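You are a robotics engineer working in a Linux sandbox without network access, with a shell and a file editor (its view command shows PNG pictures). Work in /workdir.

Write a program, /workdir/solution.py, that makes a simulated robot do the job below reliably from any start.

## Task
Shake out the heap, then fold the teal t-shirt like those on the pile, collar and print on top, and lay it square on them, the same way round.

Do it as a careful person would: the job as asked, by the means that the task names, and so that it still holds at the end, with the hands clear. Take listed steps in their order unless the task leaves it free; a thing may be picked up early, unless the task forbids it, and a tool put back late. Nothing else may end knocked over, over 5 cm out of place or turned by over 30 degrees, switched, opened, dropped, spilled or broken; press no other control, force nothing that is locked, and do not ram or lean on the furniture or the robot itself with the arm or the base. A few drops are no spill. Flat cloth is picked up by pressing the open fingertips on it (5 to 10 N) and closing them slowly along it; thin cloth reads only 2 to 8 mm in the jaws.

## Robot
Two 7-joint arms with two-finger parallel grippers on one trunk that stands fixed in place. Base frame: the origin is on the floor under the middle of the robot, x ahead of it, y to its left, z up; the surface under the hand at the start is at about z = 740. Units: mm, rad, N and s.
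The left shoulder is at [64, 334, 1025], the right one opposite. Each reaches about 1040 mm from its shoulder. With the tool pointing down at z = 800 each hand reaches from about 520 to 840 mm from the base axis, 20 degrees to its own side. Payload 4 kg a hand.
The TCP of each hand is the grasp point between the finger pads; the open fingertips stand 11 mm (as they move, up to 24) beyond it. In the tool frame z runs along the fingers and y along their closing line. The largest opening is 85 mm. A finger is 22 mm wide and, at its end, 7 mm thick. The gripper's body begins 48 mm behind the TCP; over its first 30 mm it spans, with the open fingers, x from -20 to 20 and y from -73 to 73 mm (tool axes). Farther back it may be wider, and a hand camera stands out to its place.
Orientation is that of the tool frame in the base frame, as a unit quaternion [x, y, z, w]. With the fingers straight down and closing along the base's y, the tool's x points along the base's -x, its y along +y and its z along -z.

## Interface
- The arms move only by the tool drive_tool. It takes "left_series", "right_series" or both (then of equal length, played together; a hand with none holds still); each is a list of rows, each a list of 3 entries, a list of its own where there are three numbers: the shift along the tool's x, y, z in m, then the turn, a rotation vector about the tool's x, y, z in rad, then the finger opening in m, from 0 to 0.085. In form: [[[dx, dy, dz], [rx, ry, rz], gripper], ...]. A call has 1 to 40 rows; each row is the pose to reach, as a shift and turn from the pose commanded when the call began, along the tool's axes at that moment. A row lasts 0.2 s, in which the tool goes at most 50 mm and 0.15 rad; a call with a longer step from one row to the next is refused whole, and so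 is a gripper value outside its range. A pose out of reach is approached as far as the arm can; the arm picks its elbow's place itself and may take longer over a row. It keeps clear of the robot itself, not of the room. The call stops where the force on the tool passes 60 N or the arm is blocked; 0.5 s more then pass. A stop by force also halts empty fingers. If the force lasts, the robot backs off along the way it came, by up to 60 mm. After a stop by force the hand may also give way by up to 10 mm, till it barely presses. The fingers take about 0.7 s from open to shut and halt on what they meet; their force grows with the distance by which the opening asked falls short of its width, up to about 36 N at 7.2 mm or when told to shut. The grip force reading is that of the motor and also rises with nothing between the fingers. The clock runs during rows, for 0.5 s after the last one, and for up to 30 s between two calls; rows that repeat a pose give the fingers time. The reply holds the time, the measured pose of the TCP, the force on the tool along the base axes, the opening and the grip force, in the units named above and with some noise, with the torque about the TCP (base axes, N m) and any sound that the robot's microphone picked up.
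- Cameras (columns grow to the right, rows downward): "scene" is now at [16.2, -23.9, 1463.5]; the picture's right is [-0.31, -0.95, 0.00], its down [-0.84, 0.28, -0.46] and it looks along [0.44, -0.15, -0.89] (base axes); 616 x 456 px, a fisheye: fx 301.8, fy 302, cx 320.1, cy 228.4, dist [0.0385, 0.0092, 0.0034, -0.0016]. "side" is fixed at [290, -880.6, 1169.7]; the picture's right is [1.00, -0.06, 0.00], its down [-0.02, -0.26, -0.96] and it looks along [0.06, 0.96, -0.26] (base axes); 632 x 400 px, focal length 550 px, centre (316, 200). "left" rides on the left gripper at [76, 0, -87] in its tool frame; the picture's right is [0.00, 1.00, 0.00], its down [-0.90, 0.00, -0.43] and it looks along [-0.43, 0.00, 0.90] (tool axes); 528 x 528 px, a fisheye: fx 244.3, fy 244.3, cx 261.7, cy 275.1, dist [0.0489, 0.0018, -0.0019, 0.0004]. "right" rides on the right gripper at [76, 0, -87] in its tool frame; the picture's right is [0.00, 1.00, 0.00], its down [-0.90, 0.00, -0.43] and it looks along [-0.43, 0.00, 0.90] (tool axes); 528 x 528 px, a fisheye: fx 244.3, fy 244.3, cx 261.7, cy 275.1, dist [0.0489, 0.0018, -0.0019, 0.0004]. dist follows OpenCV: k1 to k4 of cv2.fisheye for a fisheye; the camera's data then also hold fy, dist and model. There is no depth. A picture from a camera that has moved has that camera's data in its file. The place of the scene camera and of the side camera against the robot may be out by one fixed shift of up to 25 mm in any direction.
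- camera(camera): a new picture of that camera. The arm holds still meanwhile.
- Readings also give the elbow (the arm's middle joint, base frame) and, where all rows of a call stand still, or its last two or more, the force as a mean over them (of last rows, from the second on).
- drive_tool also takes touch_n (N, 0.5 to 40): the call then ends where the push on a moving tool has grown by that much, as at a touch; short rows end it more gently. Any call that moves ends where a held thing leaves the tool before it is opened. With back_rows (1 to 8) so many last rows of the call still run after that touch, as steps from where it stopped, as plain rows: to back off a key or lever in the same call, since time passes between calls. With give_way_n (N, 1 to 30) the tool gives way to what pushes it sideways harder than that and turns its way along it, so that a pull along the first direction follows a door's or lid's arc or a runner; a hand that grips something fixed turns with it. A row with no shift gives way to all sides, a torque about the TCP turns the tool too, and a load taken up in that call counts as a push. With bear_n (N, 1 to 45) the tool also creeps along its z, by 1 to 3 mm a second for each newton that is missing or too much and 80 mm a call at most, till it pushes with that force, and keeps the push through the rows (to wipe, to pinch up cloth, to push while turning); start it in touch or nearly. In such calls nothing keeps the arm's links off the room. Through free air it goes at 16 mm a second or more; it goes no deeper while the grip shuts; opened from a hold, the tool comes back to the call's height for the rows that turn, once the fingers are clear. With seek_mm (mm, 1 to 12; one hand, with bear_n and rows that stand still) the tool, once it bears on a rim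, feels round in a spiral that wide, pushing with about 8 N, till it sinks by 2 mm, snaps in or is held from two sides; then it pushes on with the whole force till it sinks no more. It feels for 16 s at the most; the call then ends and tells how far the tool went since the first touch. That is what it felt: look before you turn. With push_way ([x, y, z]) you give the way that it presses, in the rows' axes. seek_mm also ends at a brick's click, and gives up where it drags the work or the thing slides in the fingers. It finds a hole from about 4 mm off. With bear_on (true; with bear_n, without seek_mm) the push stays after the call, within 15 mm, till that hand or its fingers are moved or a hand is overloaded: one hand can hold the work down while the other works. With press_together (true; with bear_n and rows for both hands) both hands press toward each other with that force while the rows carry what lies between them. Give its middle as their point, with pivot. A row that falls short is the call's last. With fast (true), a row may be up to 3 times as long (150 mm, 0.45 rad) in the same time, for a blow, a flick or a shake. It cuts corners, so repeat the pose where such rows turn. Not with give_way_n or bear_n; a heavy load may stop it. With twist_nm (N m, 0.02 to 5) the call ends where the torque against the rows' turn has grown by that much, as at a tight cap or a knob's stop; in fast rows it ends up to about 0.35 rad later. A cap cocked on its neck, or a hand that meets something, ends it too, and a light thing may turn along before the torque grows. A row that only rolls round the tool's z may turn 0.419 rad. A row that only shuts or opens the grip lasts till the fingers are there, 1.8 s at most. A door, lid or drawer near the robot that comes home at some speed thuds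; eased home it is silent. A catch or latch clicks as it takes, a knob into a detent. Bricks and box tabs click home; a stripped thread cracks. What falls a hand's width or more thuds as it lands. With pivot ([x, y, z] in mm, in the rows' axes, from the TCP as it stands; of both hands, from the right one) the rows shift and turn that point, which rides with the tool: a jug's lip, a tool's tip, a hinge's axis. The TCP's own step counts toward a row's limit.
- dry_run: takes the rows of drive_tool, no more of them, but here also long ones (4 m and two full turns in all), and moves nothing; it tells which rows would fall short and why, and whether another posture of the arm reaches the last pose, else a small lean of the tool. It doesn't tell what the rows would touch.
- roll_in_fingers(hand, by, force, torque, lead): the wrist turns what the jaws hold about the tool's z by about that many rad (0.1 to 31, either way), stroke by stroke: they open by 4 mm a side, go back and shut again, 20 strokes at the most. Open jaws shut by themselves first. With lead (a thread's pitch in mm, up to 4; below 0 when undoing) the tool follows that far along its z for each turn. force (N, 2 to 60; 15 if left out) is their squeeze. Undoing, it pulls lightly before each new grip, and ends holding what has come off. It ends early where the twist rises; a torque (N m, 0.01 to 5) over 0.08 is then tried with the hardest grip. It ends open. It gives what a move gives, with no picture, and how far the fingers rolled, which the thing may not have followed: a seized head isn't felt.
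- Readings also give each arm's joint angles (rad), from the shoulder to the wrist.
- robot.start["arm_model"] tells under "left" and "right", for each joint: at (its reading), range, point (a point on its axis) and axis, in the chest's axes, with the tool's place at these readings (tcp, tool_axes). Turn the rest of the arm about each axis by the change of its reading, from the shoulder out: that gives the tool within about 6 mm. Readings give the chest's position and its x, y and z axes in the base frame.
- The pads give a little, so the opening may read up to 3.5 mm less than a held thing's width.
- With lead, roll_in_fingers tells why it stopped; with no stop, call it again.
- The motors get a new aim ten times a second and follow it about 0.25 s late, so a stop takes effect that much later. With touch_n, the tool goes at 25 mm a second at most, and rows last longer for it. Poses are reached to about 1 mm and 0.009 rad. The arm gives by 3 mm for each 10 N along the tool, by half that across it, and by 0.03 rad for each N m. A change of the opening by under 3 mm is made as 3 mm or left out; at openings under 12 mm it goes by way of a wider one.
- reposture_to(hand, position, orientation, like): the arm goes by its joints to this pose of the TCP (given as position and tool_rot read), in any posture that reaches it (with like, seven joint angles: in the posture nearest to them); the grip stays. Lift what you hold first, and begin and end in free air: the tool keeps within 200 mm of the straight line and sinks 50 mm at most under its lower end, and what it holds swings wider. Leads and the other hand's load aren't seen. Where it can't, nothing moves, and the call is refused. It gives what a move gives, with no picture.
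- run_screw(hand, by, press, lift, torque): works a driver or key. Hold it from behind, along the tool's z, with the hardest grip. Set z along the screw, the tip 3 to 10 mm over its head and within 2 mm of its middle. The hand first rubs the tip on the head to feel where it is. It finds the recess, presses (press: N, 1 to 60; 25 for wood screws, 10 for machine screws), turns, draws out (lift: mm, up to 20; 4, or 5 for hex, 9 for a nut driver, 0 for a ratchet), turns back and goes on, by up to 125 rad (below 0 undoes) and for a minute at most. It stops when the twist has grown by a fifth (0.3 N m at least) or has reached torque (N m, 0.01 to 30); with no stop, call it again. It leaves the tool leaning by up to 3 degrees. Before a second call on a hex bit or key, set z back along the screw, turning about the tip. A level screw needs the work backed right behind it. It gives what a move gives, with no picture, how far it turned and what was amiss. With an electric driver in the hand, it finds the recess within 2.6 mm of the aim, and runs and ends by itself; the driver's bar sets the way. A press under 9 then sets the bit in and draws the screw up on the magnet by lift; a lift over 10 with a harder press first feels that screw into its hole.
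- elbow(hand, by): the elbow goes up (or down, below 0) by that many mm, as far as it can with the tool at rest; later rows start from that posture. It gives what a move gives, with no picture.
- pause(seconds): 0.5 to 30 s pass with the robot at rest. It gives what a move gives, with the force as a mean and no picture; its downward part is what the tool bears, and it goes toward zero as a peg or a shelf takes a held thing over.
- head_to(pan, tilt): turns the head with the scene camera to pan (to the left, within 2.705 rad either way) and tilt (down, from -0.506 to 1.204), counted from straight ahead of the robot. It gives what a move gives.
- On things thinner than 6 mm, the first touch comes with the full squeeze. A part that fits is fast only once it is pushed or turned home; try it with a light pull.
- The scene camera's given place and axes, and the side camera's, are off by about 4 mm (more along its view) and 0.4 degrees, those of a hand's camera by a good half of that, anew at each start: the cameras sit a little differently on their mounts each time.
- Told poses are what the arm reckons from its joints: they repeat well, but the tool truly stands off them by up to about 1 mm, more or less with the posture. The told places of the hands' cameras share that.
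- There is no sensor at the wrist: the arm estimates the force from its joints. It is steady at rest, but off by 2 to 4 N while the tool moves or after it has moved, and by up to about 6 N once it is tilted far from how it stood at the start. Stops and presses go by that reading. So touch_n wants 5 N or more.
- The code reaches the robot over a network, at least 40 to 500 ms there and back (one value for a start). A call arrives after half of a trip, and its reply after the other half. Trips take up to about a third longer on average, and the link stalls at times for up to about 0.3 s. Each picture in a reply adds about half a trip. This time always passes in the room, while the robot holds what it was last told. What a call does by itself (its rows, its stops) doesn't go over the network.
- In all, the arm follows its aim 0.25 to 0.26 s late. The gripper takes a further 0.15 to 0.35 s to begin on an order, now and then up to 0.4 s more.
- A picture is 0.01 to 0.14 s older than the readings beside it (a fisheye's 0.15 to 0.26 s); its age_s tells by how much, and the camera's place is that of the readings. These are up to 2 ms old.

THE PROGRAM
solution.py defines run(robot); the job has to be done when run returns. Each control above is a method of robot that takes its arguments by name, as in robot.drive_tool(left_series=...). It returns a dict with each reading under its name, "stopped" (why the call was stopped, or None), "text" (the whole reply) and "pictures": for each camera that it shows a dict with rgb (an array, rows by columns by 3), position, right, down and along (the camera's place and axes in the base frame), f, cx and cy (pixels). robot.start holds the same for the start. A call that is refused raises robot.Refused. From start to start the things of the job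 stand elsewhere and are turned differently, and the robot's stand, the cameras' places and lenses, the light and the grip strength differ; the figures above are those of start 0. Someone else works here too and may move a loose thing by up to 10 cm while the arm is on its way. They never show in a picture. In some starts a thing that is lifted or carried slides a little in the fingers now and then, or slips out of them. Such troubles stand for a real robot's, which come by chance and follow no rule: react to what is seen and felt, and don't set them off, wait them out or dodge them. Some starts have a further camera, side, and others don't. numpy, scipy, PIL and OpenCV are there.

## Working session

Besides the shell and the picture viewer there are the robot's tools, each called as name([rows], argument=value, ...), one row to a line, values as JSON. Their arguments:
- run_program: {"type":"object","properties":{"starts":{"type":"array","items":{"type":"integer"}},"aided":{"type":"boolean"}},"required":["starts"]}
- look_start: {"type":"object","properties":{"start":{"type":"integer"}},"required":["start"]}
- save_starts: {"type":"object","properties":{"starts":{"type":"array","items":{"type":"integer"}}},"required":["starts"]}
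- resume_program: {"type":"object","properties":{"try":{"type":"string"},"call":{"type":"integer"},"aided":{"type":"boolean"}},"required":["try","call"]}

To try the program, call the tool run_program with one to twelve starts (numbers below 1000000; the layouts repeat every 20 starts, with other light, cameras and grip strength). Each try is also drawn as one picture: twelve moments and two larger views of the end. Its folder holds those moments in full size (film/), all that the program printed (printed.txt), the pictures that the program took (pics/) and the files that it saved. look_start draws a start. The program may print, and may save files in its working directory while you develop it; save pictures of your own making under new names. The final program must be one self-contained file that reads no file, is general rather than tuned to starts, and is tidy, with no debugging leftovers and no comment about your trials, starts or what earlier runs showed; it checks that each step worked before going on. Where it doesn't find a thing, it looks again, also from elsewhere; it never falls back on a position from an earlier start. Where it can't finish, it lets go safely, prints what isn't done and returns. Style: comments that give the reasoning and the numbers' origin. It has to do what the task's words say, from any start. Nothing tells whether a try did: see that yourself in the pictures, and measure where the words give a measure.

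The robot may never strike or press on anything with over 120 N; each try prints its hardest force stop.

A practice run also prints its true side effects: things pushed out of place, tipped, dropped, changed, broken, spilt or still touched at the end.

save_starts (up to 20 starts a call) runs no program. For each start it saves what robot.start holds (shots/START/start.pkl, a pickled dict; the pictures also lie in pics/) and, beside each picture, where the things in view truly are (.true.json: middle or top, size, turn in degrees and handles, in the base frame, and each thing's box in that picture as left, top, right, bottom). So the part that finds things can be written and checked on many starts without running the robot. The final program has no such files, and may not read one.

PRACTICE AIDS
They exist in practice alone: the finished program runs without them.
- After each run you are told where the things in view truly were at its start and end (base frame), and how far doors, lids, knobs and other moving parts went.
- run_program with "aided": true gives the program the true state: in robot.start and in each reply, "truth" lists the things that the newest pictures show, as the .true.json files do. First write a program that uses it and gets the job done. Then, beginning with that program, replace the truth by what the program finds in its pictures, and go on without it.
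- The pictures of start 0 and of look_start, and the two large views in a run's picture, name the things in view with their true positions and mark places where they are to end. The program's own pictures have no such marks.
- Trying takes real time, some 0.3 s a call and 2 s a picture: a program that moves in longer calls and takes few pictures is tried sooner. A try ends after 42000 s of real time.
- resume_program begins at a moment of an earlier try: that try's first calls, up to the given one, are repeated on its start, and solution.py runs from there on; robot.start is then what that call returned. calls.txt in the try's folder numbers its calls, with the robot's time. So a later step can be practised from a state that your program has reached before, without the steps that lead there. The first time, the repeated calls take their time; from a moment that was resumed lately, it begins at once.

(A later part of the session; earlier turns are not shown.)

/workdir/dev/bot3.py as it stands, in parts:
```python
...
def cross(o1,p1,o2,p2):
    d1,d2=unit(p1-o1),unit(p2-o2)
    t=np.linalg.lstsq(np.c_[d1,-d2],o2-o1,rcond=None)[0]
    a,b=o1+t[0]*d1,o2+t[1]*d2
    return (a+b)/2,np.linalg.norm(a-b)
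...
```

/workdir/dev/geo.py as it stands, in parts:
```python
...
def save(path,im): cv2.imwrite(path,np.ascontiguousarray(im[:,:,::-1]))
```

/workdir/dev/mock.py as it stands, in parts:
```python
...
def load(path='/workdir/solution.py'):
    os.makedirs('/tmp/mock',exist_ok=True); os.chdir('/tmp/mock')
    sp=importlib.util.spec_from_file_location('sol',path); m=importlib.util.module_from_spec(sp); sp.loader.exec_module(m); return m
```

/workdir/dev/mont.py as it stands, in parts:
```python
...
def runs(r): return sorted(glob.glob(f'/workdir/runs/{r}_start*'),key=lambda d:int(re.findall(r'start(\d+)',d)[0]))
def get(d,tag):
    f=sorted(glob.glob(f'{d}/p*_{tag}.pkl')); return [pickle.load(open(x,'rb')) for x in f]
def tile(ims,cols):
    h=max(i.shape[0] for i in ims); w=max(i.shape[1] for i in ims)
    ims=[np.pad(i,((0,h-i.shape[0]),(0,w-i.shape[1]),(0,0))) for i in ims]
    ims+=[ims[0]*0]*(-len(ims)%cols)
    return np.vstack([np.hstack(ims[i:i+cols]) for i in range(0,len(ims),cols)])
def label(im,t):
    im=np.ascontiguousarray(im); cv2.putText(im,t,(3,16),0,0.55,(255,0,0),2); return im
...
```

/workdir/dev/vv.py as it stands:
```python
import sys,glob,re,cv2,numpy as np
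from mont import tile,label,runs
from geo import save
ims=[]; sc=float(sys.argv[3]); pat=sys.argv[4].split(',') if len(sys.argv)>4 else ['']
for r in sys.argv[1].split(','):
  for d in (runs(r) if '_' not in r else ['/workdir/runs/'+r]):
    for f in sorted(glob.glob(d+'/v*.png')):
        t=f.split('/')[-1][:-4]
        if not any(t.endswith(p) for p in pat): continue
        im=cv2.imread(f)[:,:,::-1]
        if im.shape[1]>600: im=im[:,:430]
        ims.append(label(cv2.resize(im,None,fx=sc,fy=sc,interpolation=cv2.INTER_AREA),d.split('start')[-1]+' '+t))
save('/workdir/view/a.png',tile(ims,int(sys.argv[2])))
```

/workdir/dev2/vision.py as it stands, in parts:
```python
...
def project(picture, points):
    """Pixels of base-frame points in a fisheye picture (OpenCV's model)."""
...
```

run_program(starts=[0,1,2,3,4,5,7,8,9,10,12,18], aided=true)

```text
start 0: the program ran to its end; ended at 235 s after 104 calls; force stops 0; side effects: none; picture: runs/010_start0/film.png
truly, at the start (base frame, mm): teal t-shirt middle [393.0, -157.0, 784.0], its own corners (two of the hem, then the upper outer ends) [[487.0, -149.0, 744.0], [383.0, -176.0, 742.0], [474.0, -32.0, 752.0], [462.0, -217.0, 741.0]], the middle of its top edge [284.0, -126.0, 745.0], 12% lying open; folded teal t-shirt middle [406.0, -610.0, 769.0], turned -89.0 degrees; folded teal t-shirt middle [420.0, -606.0, 749.0], turned -90.0 degrees
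truly, at the end (base frame, mm): teal t-shirt middle [388.0, -617.0, 792.0], its own corners (two of the hem, then the upper outer ends) [[518.0, -548.0, 792.0], [525.0, -728.0, 789.0], [471.0, -649.0, 784.0], [457.0, -595.0, 788.0]], the middle of its top edge [573.0, -606.0, 781.0], 30% lying open; folded teal t-shirt middle [406.0, -610.0, 769.0], turned -89.0 degrees; folded teal t-shirt middle [420.0, -606.0, 749.0], turned -90.0 degrees
truly, parts that move: light switch rocker turns from -7 (shut) to 7 (open) degrees: 7 at the start, 7 to 7 on the way, 7 at the end; second light switch rocker turns from -7 (shut) to 7 (open) degrees: 7 at the start, 7 to 7 on the way, 7 at the end; door lever turns from 0 (shut) to 40 (open) degrees: -0 at the start, -0 to -0 on the way, -0 at the end

start 1: the program ran to its end; ended at 230 s after 104 calls; force stops 0; side effects: none; picture: runs/010_start1/film.png
truly, at the start (base frame, mm): teal t-shirt middle [393.0, -157.0, 784.0], its own corners (two of the hem, then the upper outer ends) [[487.0, -149.0, 744.0], [383.0, -176.0, 742.0], [474.0, -32.0, 752.0], [462.0, -217.0, 741.0]], the middle of its top edge [284.0, -126.0, 745.0], 12% lying open; folded teal t-shirt middle [416.0, -560.0, 769.0], turned -91.0 degrees; folded teal t-shirt middle [430.0, -559.0, 749.0], turned -92.0 degrees
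truly, at the end (base frame, mm): teal t-shirt middle [394.0, -563.0, 793.0], its own corners (two of the hem, then the upper outer ends) [[527.0, -491.0, 791.0], [521.0, -657.0, 786.0], [488.0, -580.0, 786.0], [461.0, -553.0, 785.0]], the middle of its top edge [579.0, -544.0, 784.0], 29% lying open; folded teal t-shirt middle [416.0, -560.0, 769.0], turned -91.0 degrees; folded teal t-shirt middle [430.0, -559.0, 749.0], turned -92.0 degrees
truly, parts that move: light switch rocker turns from -7 (shut) to 7 (open) degrees: 7 at the start, 7 to 7 on the way, 7 at the end; second light switch rocker turns from -7 (shut) to 7 (open) degrees: 7 at the start, 7 to 7 on the way, 7 at the end; door lever turns from 0 (shut) to 40 (open) degrees: -0 at the start, -0 to -0 on the way, -0 at the end

start 2: the program ran to its end; ended at 220 s after 104 calls; force stops 0; side effects: none; picture: runs/010_start2/film.png
truly, at the start (base frame, mm): teal t-shirt middle [393.0, -157.0, 784.0], its own corners (two of the hem, then the upper outer ends) [[487.0, -149.0, 744.0], [383.0, -176.0, 742.0], [474.0, -32.0, 752.0], [462.0, -217.0, 741.0]], the middle of its top edge [284.0, -126.0, 745.0], 12% lying open; folded teal t-shirt middle [414.0, -598.0, 769.0], turned -90.0 degrees; folded teal t-shirt middle [428.0, -595.0, 749.0], turned -91.0 degrees
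truly, at the end (base frame, mm): teal t-shirt middle [387.0, -600.0, 791.0], its own corners (two of the hem, then the upper outer ends) [[517.0, -512.0, 781.0], [516.0, -721.0, 790.0], [469.0, -647.0, 785.0], [466.0, -558.0, 787.0]], the middle of its top edge [575.0, -604.0, 781.0], 32% lying open; folded teal t-shirt middle [414.0, -598.0, 769.0], turned -90.0 degrees; folded teal t-shirt middle [428.0, -595.0, 749.0], turned -91.0 degrees
truly, parts that move: light switch rocker turns from -7 (shut) to 7 (open) degrees: 7 at the start, 7 to 7 on the way, 7 at the end; second light switch rocker turns from -7 (shut) to 7 (open) degrees: 7 at the start, 7 to 7 on the way, 7 at the end; door lever turns from 0 (shut) to 40 (open) degrees: -0 at the start, -0 to -0 on the way, -0 at the end

start 3: the program ran to its end; ended at 231 s after 104 calls; force stops 0; side effects: none; picture: runs/010_start3/film.png
truly, at the start (base frame, mm): teal t-shirt middle [377.0, -112.0, 784.0], its own corners (two of the hem, then the upper outer ends) [[283.0, -120.0, 744.0], [387.0, -94.0, 742.0], [297.0, -238.0, 752.0], [308.0, -53.0, 741.0]], the middle of its top edge [486.0, -144.0, 745.0], 12% lying open; folded teal t-shirt middle [421.0, -587.0, 769.0], turned -96.0 degrees; folded teal t-shirt middle [435.0, -593.0, 749.0], turned -98.0 degrees
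truly, at the end (base frame, mm): teal t-shirt middle [397.0, -586.0, 789.0], its own corners (two of the hem, then the upper outer ends) [[534.0, -510.0, 799.0], [480.0, -782.0, 764.0], [465.0, -655.0, 784.0], [494.0, -534.0, 785.0]], the middle of its top edge [577.0, -625.0, 781.0], 34% lying open; folded teal t-shirt middle [421.0, -587.0, 769.0], turned -96.0 degrees; folded teal t-shirt middle [435.0, -593.0, 749.0], turned -98.0 degrees
truly, parts that move: light switch rocker turns from -7 (shut) to 7 (open) degrees: 7 at the start, 7 to 7 on the way, 7 at the end; second light switch rocker turns from -7 (shut) to 7 (open) degrees: 7 at the start, 7 to 7 on the way, 7 at the end; door lever turns from 0 (shut) to 40 (open) degrees: -0 at the start, -0 to -0 on the way, -0 at the end

start 4: the program ran to its end; ended at 256 s after 104 calls; force stops 0; side effects: none; picture: runs/010_start4/film.png
truly, at the start (base frame, mm): teal t-shirt middle [393.0, -157.0, 784.0], its own corners (two of the hem, then the upper outer ends) [[487.0, -149.0, 744.0], [383.0, -176.0, 742.0], [474.0, -32.0, 752.0], [462.0, -217.0, 741.0]], the middle of its top edge [284.0, -126.0, 745.0], 12% lying open; folded teal t-shirt middle [435.0, -561.0, 769.0], turned -100.0 degrees; folded teal t-shirt middle [448.0, -563.0, 749.0], turned -101.0 degrees
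truly, at the end (base frame, mm): teal t-shirt middle [413.0, -564.0, 792.0], its own corners (two of the hem, then the upper outer ends) [[543.0, -524.0, 798.0], [540.0, -713.0, 784.0], [482.0, -603.0, 790.0], [505.0, -522.0, 801.0]], the middle of its top edge [594.0, -589.0, 781.0], 32% lying open; folded teal t-shirt middle [435.0, -561.0, 769.0], turned -100.0 degrees; folded teal t-shirt middle [448.0, -563.0, 749.0], turned -101.0 degrees
truly, parts that move: light switch rocker turns from -7 (shut) to 7 (open) degrees: 7 at the start, 7 to 7 on the way, 7 at the end; second light switch rocker turns from -7 (shut) to 7 (open) degrees: 7 at the start, 7 to 7 on the way, 7 at the end; door lever turns from 0 (shut) to 40 (open) degrees: -0 at the start, -0 to -0 on the way, -0 at the end

start 5: the program ran to its end; ended at 246 s after 104 calls; force stops 0; side effects: none; picture: runs/010_start5/film.png
truly, at the start (base frame, mm): teal t-shirt middle [393.0, -157.0, 784.0], its own corners (two of the hem, then the upper outer ends) [[487.0, -149.0, 744.0], [383.0, -176.0, 742.0], [474.0, -32.0, 752.0], [462.0, -217.0, 741.0]], the middle of its top edge [284.0, -126.0, 745.0], 12% lying open; folded teal t-shirt middle [406.0, -501.0, 769.0], turned -84.0 degrees; folded teal t-shirt middle [418.0, -492.0, 749.0], turned -86.0 degrees
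truly, at the end (base frame, mm): teal t-shirt middle [387.0, -503.0, 792.0], its own corners (two of the hem, then the upper outer ends) [[510.0, -345.0, 784.0], [533.0, -584.0, 791.0], [481.0, -535.0, 787.0], [468.0, -419.0, 797.0]], the middle of its top edge [566.0, -490.0, 781.0], 32% lying open; folded teal t-shirt middle [406.0, -501.0, 769.0], turned -84.0 degrees; folded teal t-shirt middle [418.0, -492.0, 749.0], turned -86.0 degrees
truly, parts that move: light switch rocker turns from -7 (shut) to 7 (open) degrees: 7 at the start, 7 to 7 on the way, 7 at the end; second light switch rocker turns from -7 (shut) to 7 (open) degrees: 7 at the start, 7 to 7 on the way, 7 at the end; door lever turns from 0 (shut) to 40 (open) degrees: -0 at the start, -0 to -0 on the way, -0 at the end

start 7: the program ran to its end; ended at 235 s after 104 calls; force stops 0; side effects: none; picture: runs/010_start7/film.png
truly, at the start (base frame, mm): teal t-shirt middle [393.0, -157.0, 784.0], its own corners (two of the hem, then the upper outer ends) [[487.0, -149.0, 744.0], [383.0, -176.0, 742.0], [474.0, -32.0, 752.0], [462.0, -217.0, 741.0]], the middle of its top edge [284.0, -126.0, 745.0], 12% lying open; folded teal t-shirt middle [395.0, -496.0, 769.0], turned -89.0 degrees; folded teal t-shirt middle [408.0, -492.0, 749.0], turned -90.0 degrees
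truly, at the end (base frame, mm): teal t-shirt middle [376.0, -494.0, 791.0], its own corners (two of the hem, then the upper outer ends) [[477.0, -334.0, 793.0], [502.0, -588.0, 783.0], [483.0, -575.0, 784.0], [468.0, -408.0, 799.0]], the middle of its top edge [564.0, -483.0, 781.0], 34% lying open; folded teal t-shirt middle [395.0, -496.0, 769.0], turned -89.0 degrees; folded teal t-shirt middle [408.0, -492.0, 749.0], turned -90.0 degrees
truly, parts that move: light switch rocker turns from -7 (shut) to 7 (open) degrees: 7 at the start, 7 to 7 on the way, 7 at the end; second light switch rocker turns from -7 (shut) to 7 (open) degrees: 7 at the start, 7 to 7 on the way, 7 at the end; door lever turns from 0 (shut) to 40 (open) degrees: -0 at the start, -0 to -0 on the way, -0 at the end

start 8: the program ran to its end; ended at 244 s after 104 calls; force stops 0; side effects: none; picture: runs/010_start8/film.png
truly, at the start (base frame, mm): teal t-shirt middle [377.0, -112.0, 784.0], its own corners (two of the hem, then the upper outer ends) [[283.0, -120.0, 744.0], [387.0, -94.0, 742.0], [297.0, -238.0, 752.0], [308.0, -53.0, 741.0]], the middle of its top edge [486.0, -144.0, 745.0], 12% lying open; folded teal t-shirt middle [432.0, -518.0, 769.0], turned -91.0 degrees; folded teal t-shirt middle [447.0, -518.0, 749.0], turned -92.0 degrees
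truly, at the end (base frame, mm): teal t-shirt middle [424.0, -538.0, 789.0], its own corners (two of the hem, then the upper outer ends) [[571.0, -371.0, 761.0], [567.0, -664.0, 774.0], [515.0, -598.0, 786.0], [500.0, -475.0, 791.0]], the middle of its top edge [605.0, -573.0, 782.0], 33% lying open; folded teal t-shirt middle [432.0, -518.0, 769.0], turned -91.0 degrees; folded teal t-shirt middle [447.0, -518.0, 749.0], turned -92.0 degrees
truly, parts that move: light switch rocker turns from -7 (shut) to 7 (open) degrees: 7 at the start, 7 to 7 on the way, 7 at the end; second light switch rocker turns from -7 (shut) to 7 (open) degrees: 7 at the start, 7 to 7 on the way, 7 at the end; door lever turns from 0 (shut) to 40 (open) degrees: -0 at the start, -0 to -0 on the way, -0 at the end

start 9: the program ran to its end; ended at 209 s after 104 calls; force stops 0; side effects: none; picture: runs/010_start9/film.png
truly, at the start (base frame, mm): teal t-shirt middle [393.0, -157.0, 784.0], its own corners (two of the hem, then the upper outer ends) [[487.0, -149.0, 744.0], [383.0, -176.0, 742.0], [474.0, -32.0, 752.0], [462.0, -217.0, 741.0]], the middle of its top edge [284.0, -126.0, 745.0], 12% lying open; folded teal t-shirt middle [430.0, -562.0, 769.0], turned -82.0 degrees; folded teal t-shirt middle [441.0, -549.0, 749.0], turned -84.0 degrees
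truly, at the end (base frame, mm): teal t-shirt middle [410.0, -565.0, 789.0], its own corners (two of the hem, then the upper outer ends) [[530.0, -455.0, 796.0], [570.0, -671.0, 787.0], [499.0, -565.0, 789.0], [495.0, -507.0, 786.0]], the middle of its top edge [594.0, -543.0, 781.0], 33% lying open; folded teal t-shirt middle [430.0, -562.0, 769.0], turned -82.0 degrees; folded teal t-shirt middle [441.0, -549.0, 749.0], turned -84.0 degrees
truly, parts that move: light switch rocker turns from -7 (shut) to 7 (open) degrees: 7 at the start, 7 to 7 on the way, 7 at the end; second light switch rocker turns from -7 (shut) to 7 (open) degrees: 7 at the start, 7 to 7 on the way, 7 at the end; door lever turns from 0 (shut) to 40 (open) degrees: -0 at the start, -0 to -0 on the way, -0 at the end

start 10: the program ran to its end; ended at 223 s after 104 calls; force stops 0; side effects: none; picture: runs/010_start10/film.png
truly, at the start (base frame, mm): teal t-shirt middle [377.0, -113.0, 784.0], its own corners (two of the hem, then the upper outer ends) [[283.0, -121.0, 744.0], [387.0, -94.0, 742.0], [296.0, -238.0, 752.0], [308.0, -53.0, 741.0]], the middle of its top edge [486.0, -144.0, 745.0], 12% lying open; folded teal t-shirt middle [420.0, -571.0, 769.0], turned -100.0 degrees; folded teal t-shirt middle [432.0, -573.0, 749.0], turned -101.0 degrees
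truly, at the end (base frame, mm): teal t-shirt middle [403.0, -569.0, 791.0], its own corners (two of the hem, then the upper outer ends) [[564.0, -472.0, 800.0], [510.0, -707.0, 785.0], [493.0, -640.0, 785.0], [484.0, -530.0, 786.0]], the middle of its top edge [588.0, -589.0, 781.0], 33% lying open; folded teal t-shirt middle [420.0, -571.0, 769.0], turned -100.0 degrees; folded teal t-shirt middle [432.0, -573.0, 749.0], turned -101.0 degrees
truly, parts that move: light switch rocker turns from -7 (shut) to 7 (open) degrees: 7 at the start, 7 to 7 on the way, 7 at the end; second light switch rocker turns from -7 (shut) to 7 (open) degrees: 7 at the start, 7 to 7 on the way, 7 at the end; door lever turns from 0 (shut) to 40 (open) degrees: -0 at the start, -0 to -0 on the way, -0 at the end

start 12: the program ran to its end; ended at 214 s after 104 calls; force stops 0; side effects: none; picture: runs/010_start12/film.png
truly, at the start (base frame, mm): teal t-shirt middle [393.0, -157.0, 784.0], its own corners (two of the hem, then the upper outer ends) [[487.0, -149.0, 744.0], [383.0, -176.0, 742.0], [474.0, -32.0, 752.0], [462.0, -217.0, 741.0]], the middle of its top edge [284.0, -126.0, 745.0], 12% lying open; folded teal t-shirt middle [419.0, -476.0, 769.0], turned -93.0 degrees; folded teal t-shirt middle [433.0, -478.0, 749.0], turned -94.0 degrees
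truly, at the end (base frame, mm): teal t-shirt middle [402.0, -475.0, 792.0], its own corners (two of the hem, then the upper outer ends) [[549.0, -339.0, 782.0], [544.0, -561.0, 790.0], [500.0, -494.0, 784.0], [482.0, -435.0, 794.0]], the middle of its top edge [578.0, -484.0, 781.0], 30% lying open; folded teal t-shirt middle [419.0, -476.0, 769.0], turned -93.0 degrees; folded teal t-shirt middle [433.0, -478.0, 749.0], turned -94.0 degrees
truly, parts that move: light switch rocker turns from -7 (shut) to 7 (open) degrees: 7 at the start, 7 to 7 on the way, 7 at the end; second light switch rocker turns from -7 (shut) to 7 (open) degrees: 7 at the start, 7 to 7 on the way, 7 at the end; door lever turns from 0 (shut) to 40 (open) degrees: -0 at the start, -0 to -0 on the way, -0 at the end

start 18: the program ran to its end; ended at 229 s after 104 calls; force stops 0; side effects: none; picture: runs/010_start18/film.png
truly, at the start (base frame, mm): teal t-shirt middle [393.0, -157.0, 784.0], its own corners (two of the hem, then the upper outer ends) [[487.0, -149.0, 744.0], [383.0, -176.0, 742.0], [474.0, -32.0, 752.0], [462.0, -217.0, 741.0]], the middle of its top edge [284.0, -126.0, 745.0], 12% lying open; folded teal t-shirt middle [410.0, -636.0, 769.0], turned -83.0 degrees; folded teal t-shirt middle [422.0, -625.0, 749.0], turned -84.0 degrees
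truly, at the end (base frame, mm): teal t-shirt middle [391.0, -640.0, 793.0], its own corners (two of the hem, then the upper outer ends) [[523.0, -556.0, 787.0], [534.0, -714.0, 794.0], [472.0, -671.0, 790.0], [457.0, -574.0, 784.0]], the middle of its top edge [568.0, -619.0, 781.0], 30% lying open; folded teal t-shirt middle [410.0, -636.0, 769.0], turned -83.0 degrees; folded teal t-shirt middle [422.0, -625.0, 749.0], turned -84.0 degrees
truly, parts that move: light switch rocker turns from -7 (shut) to 7 (open) degrees: 7 at the start, 7 to 7 on the way, 7 at the end; second light switch rocker turns from -7 (shut) to 7 (open) degrees: 7 at the start, 7 to 7 on the way, 7 at the end; door lever turns from 0 (shut) to 40 (open) degrees: -0 at the start, -0 to -0 on the way, -0 at the end
```

```bash
cd /workdir/dev; python3 vv.py 010 6 0.7 _final; grep -h -E "variant|END|TROUBLE" /workdir/runs/010_start{0,1,2,3,4,5,7,8,9,10,12,18}/log.txt | cut -c1-230
```

```text
variant 0 (170, 20, 8, 85, 60, 200, 4)
END corners [[350.0, 137.0], [355.0, -145.0], [28.0, -151.0], [38.0, 143.0]] own [[68.0, 63.0], [62.0, -117.0], [115.0, -38.0], [129.0, 16.0]] neck [13.2  4.3] top 818.0 0.3
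variant 1 (200, 20, 8, 70, 60, 200, 4)
END corners [[357.0, -141.0], [29.0, -139.0], [35.0, 129.0], [349.0, 133.0]] own [[69.0, 73.0], [71.0, -93.0], [106.0, -17.0], [133.0, 10.0]] neck [15.6 21.3] top 823.0 0.29
variant 2 (170, 28, 8, 100, 60, 200, 4)
END corners [[363.0, 139.0], [363.0, -149.0], [29.0, -145.0], [45.0, 158.0]] own [[75.0, 83.0], [76.0, -126.0], [123.0, -52.0], [126.0, 37.0]] neck [16.8 -9.1] top 816.0 0.32
variant 3 (200, 28, 8, 85, 44, 200, 4)
END corners [[365.0, -149.0], [32.0, -153.0], [42.0, 148.0], [363.0, 151.0]] own [[78.0, 89.0], [101.0, -187.0], [130.0, -63.0], [115.0, 61.0]] neck [ 22.3 -20.6] top 814.0 0.34
variant 4 (170, 20, 22, 85, 75, 200, 4)
END corners [[349.0, -162.0], [37.0, -153.0], [41.0, 146.0], [360.0, 141.0]] own [[81.0, 55.0], [50.0, -132.0], [127.0, -34.0], [119.0, 50.0]] neck [19.3 -0.2] top 821.0 0.32
variant 5 (200, 20, 22, 85, 60, 0, 4)
END corners [[353.0, 148.0], [359.0, -143.0], [29.0, -139.0], [53.0, 160.0]] own [[65.0, 145.0], [66.0, -95.0], [113.0, -41.0], [114.0, 75.0]] neck [23.5 -4.9] top 819.0 0.32
variant 7 (170, 28, 22, 70, 75, 280, 4)
END corners [[356.0, 150.0], [350.0, -159.0], [18.0, -153.0], [44.0, 152.0]] own [[91.0, 162.0], [69.0, -92.0], [88.0, -79.0], [101.0, 88.0]] neck [ 5.6 11.9] top 820.0 0.34
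variant 8 (200, 28, 22, 119, 70, 200, 8)
END corners [[359.0, 150.0], [354.0, -157.0], [42.0, -180.0], [52.0, 156.0]] own [[45.0, 147.0], [46.0, -146.0], [99.0, -80.0], [115.0, 43.0]] neck [  9.  -54.3] top 822.0 0.33
variant 9 (185, 24, 15, 100, 75, 100, 8)
END corners [[352.0, 143.0], [356.0, -157.0], [51.0, -181.0], [40.0, 146.0]] own [[67.0, 91.0], [56.0, -129.0], [112.0, -14.0], [108.0, 44.0]] neck [15.  -4.9] top 822.0 0.33
variant 10 (185, 14, 35, 85, 60, 280, 8)
END corners [[353.0, -149.0], [29.0, -158.0], [41.0, 161.0], [353.0, 152.0]] own [[56.0, 124.0], [69.0, -116.0], [97.0, -53.0], [125.0, 54.0]] neck [12.  13.2] top 822.0 0.33
variant 12 (185, 24, 35, 62, 60, 100, 0)
END corners [[354.0, 139.0], [352.0, -142.0], [27.0, -144.0], [60.0, 168.0]] own [[60.0, 146.0], [52.0, -76.0], [100.0, -12.0], [121.0, 46.0]] neck [22.5  2.7] top 818.0 0.3
variant 18 (230, 24, 15, 75, 60, 100, 8)
END corners [[350.0, 140.0], [360.0, -151.0], [43.0, -157.0], [51.0, 149.0]] own [[63.0, 67.0], [71.0, -92.0], [128.0, -41.0], [131.0, 57.0]] neck [26.  -1.5] top 828.0 0.3
```

View /workdir/view/a.png

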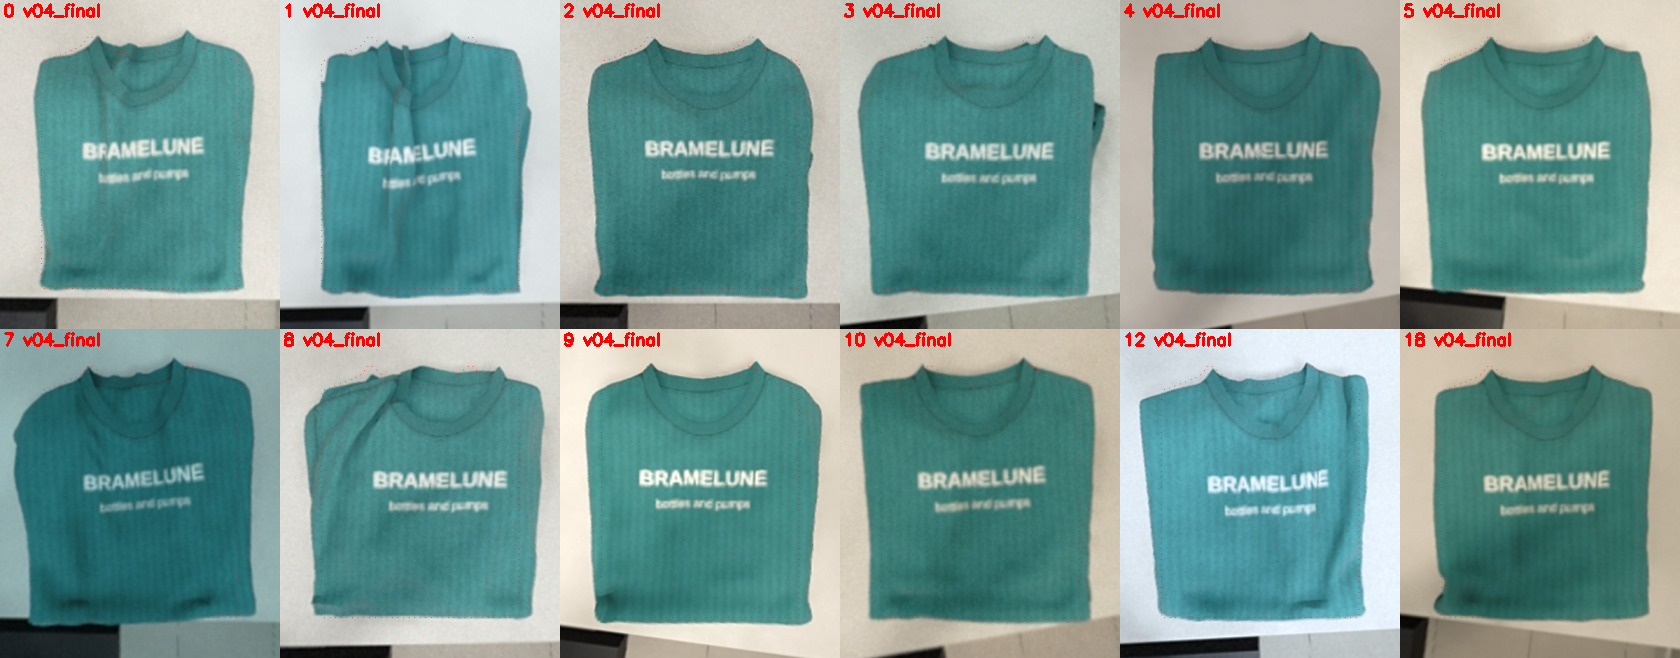

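```bash
cd /workdir/dev; python3 vv.py 010 12 0.55 _C; cp ../view/a.png ../view/c.png;  python3 vv.py 010 6 0.5 _B; cp ../view/a.png ../view/b.png; for n in 0 1 2 3 4 5 7 8 9 10 12 18; do grep -h -E "variant|LAY [BC]" /workdir/runs/010_start$n/log.txt | cut -c1-200; done
```

```text
variant 0 (170, 20, 8, 85, 60, 200, 4)
LAY B [926.8 -29.7] -2.6 0.64 0.8 l [151. 151. 151. 153. 155. 159.] r [233. 337. 231. 231. 231. 229.] end [697. 687. 683.]
LAY C [926.3 -41.3] -2.8 0.69 0.85 l [151. 151. 151. 155. 159. 163.] r [133. 129. 125. 131. 131. 133.] end [695. 685. 693.]
variant 1 (200, 20, 8, 70, 60, 200, 4)
LAY B [906.7   8.3] 0.8 0.63 0.89 l [139. 139. 139. 139. 143. 147.] r [239. 335. 235. 237. 239. 241.] end [693. 679. 671.]
LAY C [908.4   6.6] 0.6 0.75 0.7 l [133. 133. 133. 135. 137. 139.] r [147. 143. 143. 147. 147. 153.] end [693. 691. 689.]
variant 2 (170, 28, 8, 100, 60, 200, 4)
LAY B [908.5   2.1] 1.6 0.58 0.95 l [153. 151. 153. 155. 159. 161.] r [231. 323. 229. 227. 227. 227.] end [689. 681. 679.]
LAY C [908.6  -1.3] 1.5 0.68 0.68 l [145. 147. 147. 149. 153. 157.] r [141. 141. 139. 139. 139. 141.] end [687. 685. 687.]
variant 3 (200, 28, 8, 85, 44, 200, 4)
LAY B [901.4  15.5] 2.2 0.5 0.76 l [161. 161. 163. 163. 163. 161.] r [219. 341. 229. 225. 223. 223.] end [677. 677. 671.]
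LAY C [901.1   0.9] 1.0 0.51 0.89 l [163. 165. 163. 165. 163. 161.] r [131. 133. 135. 139. 143. 153.] end [679. 687. 683.]
variant 4 (170, 20, 22, 85, 75, 200, 4)
LAY B [915.7  -8.3] -0.3 0.55 0.89 l [157. 159. 159. 159. 159. 161.] r [229. 343. 233. 233. 233. 231.] end [691. 681. 679.]
LAY C [912.7 -20.4] -0.9 0.51 0.9 l [159. 161. 161. 159. 159. 159.] r [143. 141. 145. 151. 155. 157.] end [691. 683. 691.]
variant 5 (200, 20, 22, 85, 60, 0, 4)
LAY B [915.1 -40.7] -2.0 0.46 0.86 l [155. 155. 155. 157. 161. 165.] r [229. 323. 235. 231. 227. 221.] end [683. 667. 667.]
LAY C [917.1 -65.5] -4.6 0.54 0.66 l [163. 159. 153. 151. 149. 151.] r [133. 133. 135. 141. 147. 151.] end [689. 683. 679.]
variant 7 (170, 28, 22, 70, 75, 280, 4)
LAY B [900.6  33.7] 3.2 0.54 0.74 l [159. 161. 159. 161. 159. 157.] r [231. 311. 229. 229. 229. 233.] end [683. 671. 673.]
LAY C [907.7  19.8] 3.6 0.58 0.71 l [165. 167. 165. 169. 167. 165.] r [145. 143. 141. 143. 147. 143.] end [687. 689. 691.]
variant 8 (200, 28, 22, 119, 70, 200, 8)
LAY B [928.2 -37.5] -2.5 0.44 0.83 l [153. 155. 157. 163. 163. 155.] r [229. 317. 235. 229. 227. 227.] end [691. 671. 667.]
LAY C [932.1 -63.1] -2.7 0.49 0.76 l [161. 165. 165. 169. 163. 155.] r [133. 131. 127. 127. 131. 131.] end [695. 677. 693.]
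variant 9 (185, 24, 15, 100, 75, 100, 8)
LAY B [930.4 -17.2] -2.4 0.63 0.92 l [145. 147. 145. 149. 147. 145.] r [241. 323. 235. 231. 227. 225.] end [695. 685. 683.]
LAY C [930.1 -19.7] -0.9 0.59 0.89 l [143. 149. 153. 157. 161. 163.] r [143. 143. 141. 143. 143. 141.] end [687. 683. 691.]
variant 10 (185, 14, 35, 85, 60, 280, 8)
LAY B [913.8  -2.4] 0.2 0.69 0.92 l [155. 149. 147. 147. 149. 155.] r [235. 327. 233. 231. 231. 237.] end [695. 691. 687.]
LAY C [912.  -38.6] -1.1 0.56 0.7 l [157. 155. 157. 157. 155. 157.] r [143. 141. 143. 149. 155. 165.] end [693. 687. 685.]
variant 12 (185, 24, 35, 62, 60, 100, 0)
LAY B [903.5  -4.7] -0.6 0.45 0.89 l [153. 153. 153. 153. 155. 151.] r [237. 335. 239. 241. 245. 249.] end [683. 665. 661.]
LAY C [905.1 -35.4] 0.1 0.45 0.76 l [159. 163. 161. 159. 161. 161.] r [145. 139. 133. 135. 137. 141.] end [681. 685. 687.]
variant 18 (230, 24, 15, 75, 60, 100, 8)
LAY B [905.   -9.9] -0.4 0.54 0.83 l [151. 151. 155. 155. 155. 153.] r [233. 309. 231. 229. 227. 229.] end [685. 663. 657.]
LAY C [911.1 -24.1] -1.5 0.68 0.75 l [151. 149. 149. 151. 151. 149.] r [139. 135. 133. 141. 143. 151.] end [689. 689. 683.]
```

View /workdir/view/c.png

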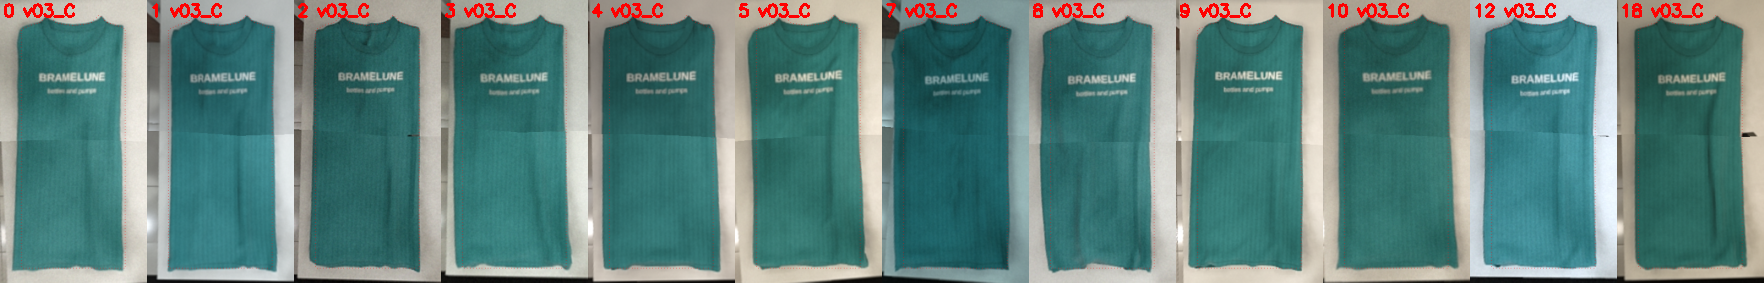

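```bash
cd /workdir/dev; python3 -c "
import pickle,glob,json
d=pickle.load(open(sorted(glob.glob('/workdir/runs/010_start10/p*scene_final.pkl'))[0],'rb'))
print(d[4]); print(d[5])
T=json.load(open('/workdir/shots/10/pics/000_scene.true.json'))
print({k:v for k,v in T.items() if k!='things'})
for t in T['things']:
    if 'shirt' in t['name']: print(t)
"; cat /workdir/runs/010_start10/printed.txt; ls /workdir/runs/010_start10/film
```

```text
{'name': 'teal t-shirt', 'centre': [403.0, -569.0, 791.0], 'corners': [[224.0, -691.0, 802.0], [542.0, -755.0, 785.0], [585.0, -438.0, 820.0], [276.0, -394.0, 812.0]], 'top_z': 822.0, 'own_corners': [[564.0, -472.0, 800.0], [510.0, -707.0, 785.0], [493.0, -640.0, 785.0], [484.0, -530.0, 786.0]], 'lies_open': 0.33, 'neck': [588.0, -589.0, 781.0]}
{'name': 'folded teal t-shirt', 'centre': [420.0, -571.0, 769.0], 'size': [286.0, 372.0, 20.0], 'yaw': -100.0, 'tilt': 0, 'foot_top_z': [760.0, 779.0]}
{'time_s': 0.0}
{'name': 'teal t-shirt', 'centre': [377.0, -113.0, 784.0], 'corners': [[286.0, -42.0, 743.0], [311.0, -258.0, 747.0], [486.0, -184.0, 750.0], [440.0, -37.0, 802.0]], 'top_z': 884.0, 'own_corners': [[283.0, -121.0, 744.0], [387.0, -94.0, 742.0], [296.0, -238.0, 752.0], [308.0, -53.0, 741.0]], 'lies_open': 0.12, 'neck': [486.0, -144.0, 745.0], 'box': [261, 223, 362, 312]}
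{'name': 'folded teal t-shirt', 'centre': [420.0, -571.0, 769.0], 'size': [286.0, 372.0, 20.0], 'yaw': -100.0, 'tilt': 0, 'foot_top_z': [760.0, 779.0], 'box': [385, 168, 484, 267]}
{'name': 'folded teal t-shirt', 'centre': [432.0, -573.0, 749.0], 'size': [286.0, 372.0, 20.0], 'yaw': -101.0, 'tilt': 0, 'foot_top_z': [736.0, 762.0], 'box': [384, 183, 484, 269]}
00_0s.png
01_30s.png
02_49s.png
03_69s.png
04_87s.png
05_102s.png
06_122s.png
07_144s.png
08_163s.png
09_182s.png
10_208s.png
11_223s.png
```

View /workdir/runs/010_start10/film.png

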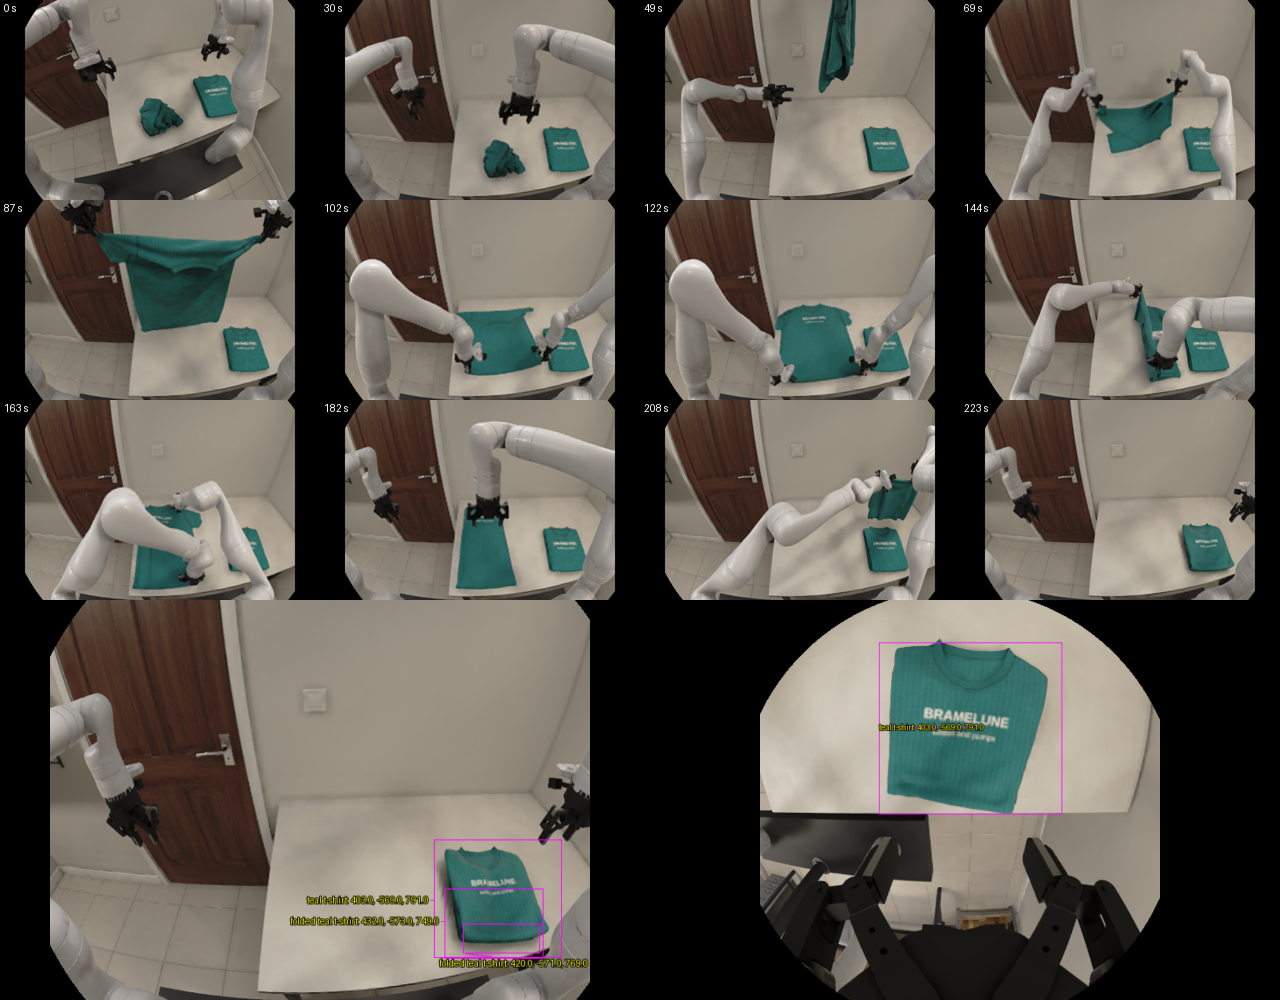

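```bash
cd /workdir/dev; cat > zf.py <<'E'
import sys,pickle,glob,cv2,numpy as np
from mont import *
# oblique zoom on the pile from a saved picture
r=sys.argv[1]; tag=sys.argv[2]; cols=int(sys.argv[3]); N=int(sys.argv[4]); idx=int(sys.argv[5]) if len(sys.argv)>5 else 0
ims=[]
for d in runs(r):
    g=get(d,tag)
    if not g: continue
    g=g[idx]; p=g[3]; c=np.array(g[4]['centre'],float) if g[4] else np.array([420,-560,790.])
    o=np.array(p['position'],float); f=c-o; D=np.linalg.norm(f); f/=D; rt=np.cross(f,[0,0,1.]); rt/=np.linalg.norm(rt); dn=np.cross(f,rt)
    u,v=np.meshgrid(np.linspace(-270,270,N),np.linspace(-250,250,int(N*250/270)))
    P=c+u[...,None]*rt+v[...,None]*dn; uv=project(p,P.reshape(-1,3)).reshape(P.shape[:2]+(2,)).astype(np.float32)
    ims.append(label(cv2.remap(p['rgb'],uv[...,0],uv[...,1],cv2.INTER_CUBIC),d.split('start')[-1]))
save('/workdir/view/a.png',tile(ims,cols))
E
python3 zf.py 010 scene_final 6 280; cp ../view/a.png ../view/b.png; python3 zf.py 010 scene_stack 6 280 -1
```

```text
(no output)
```

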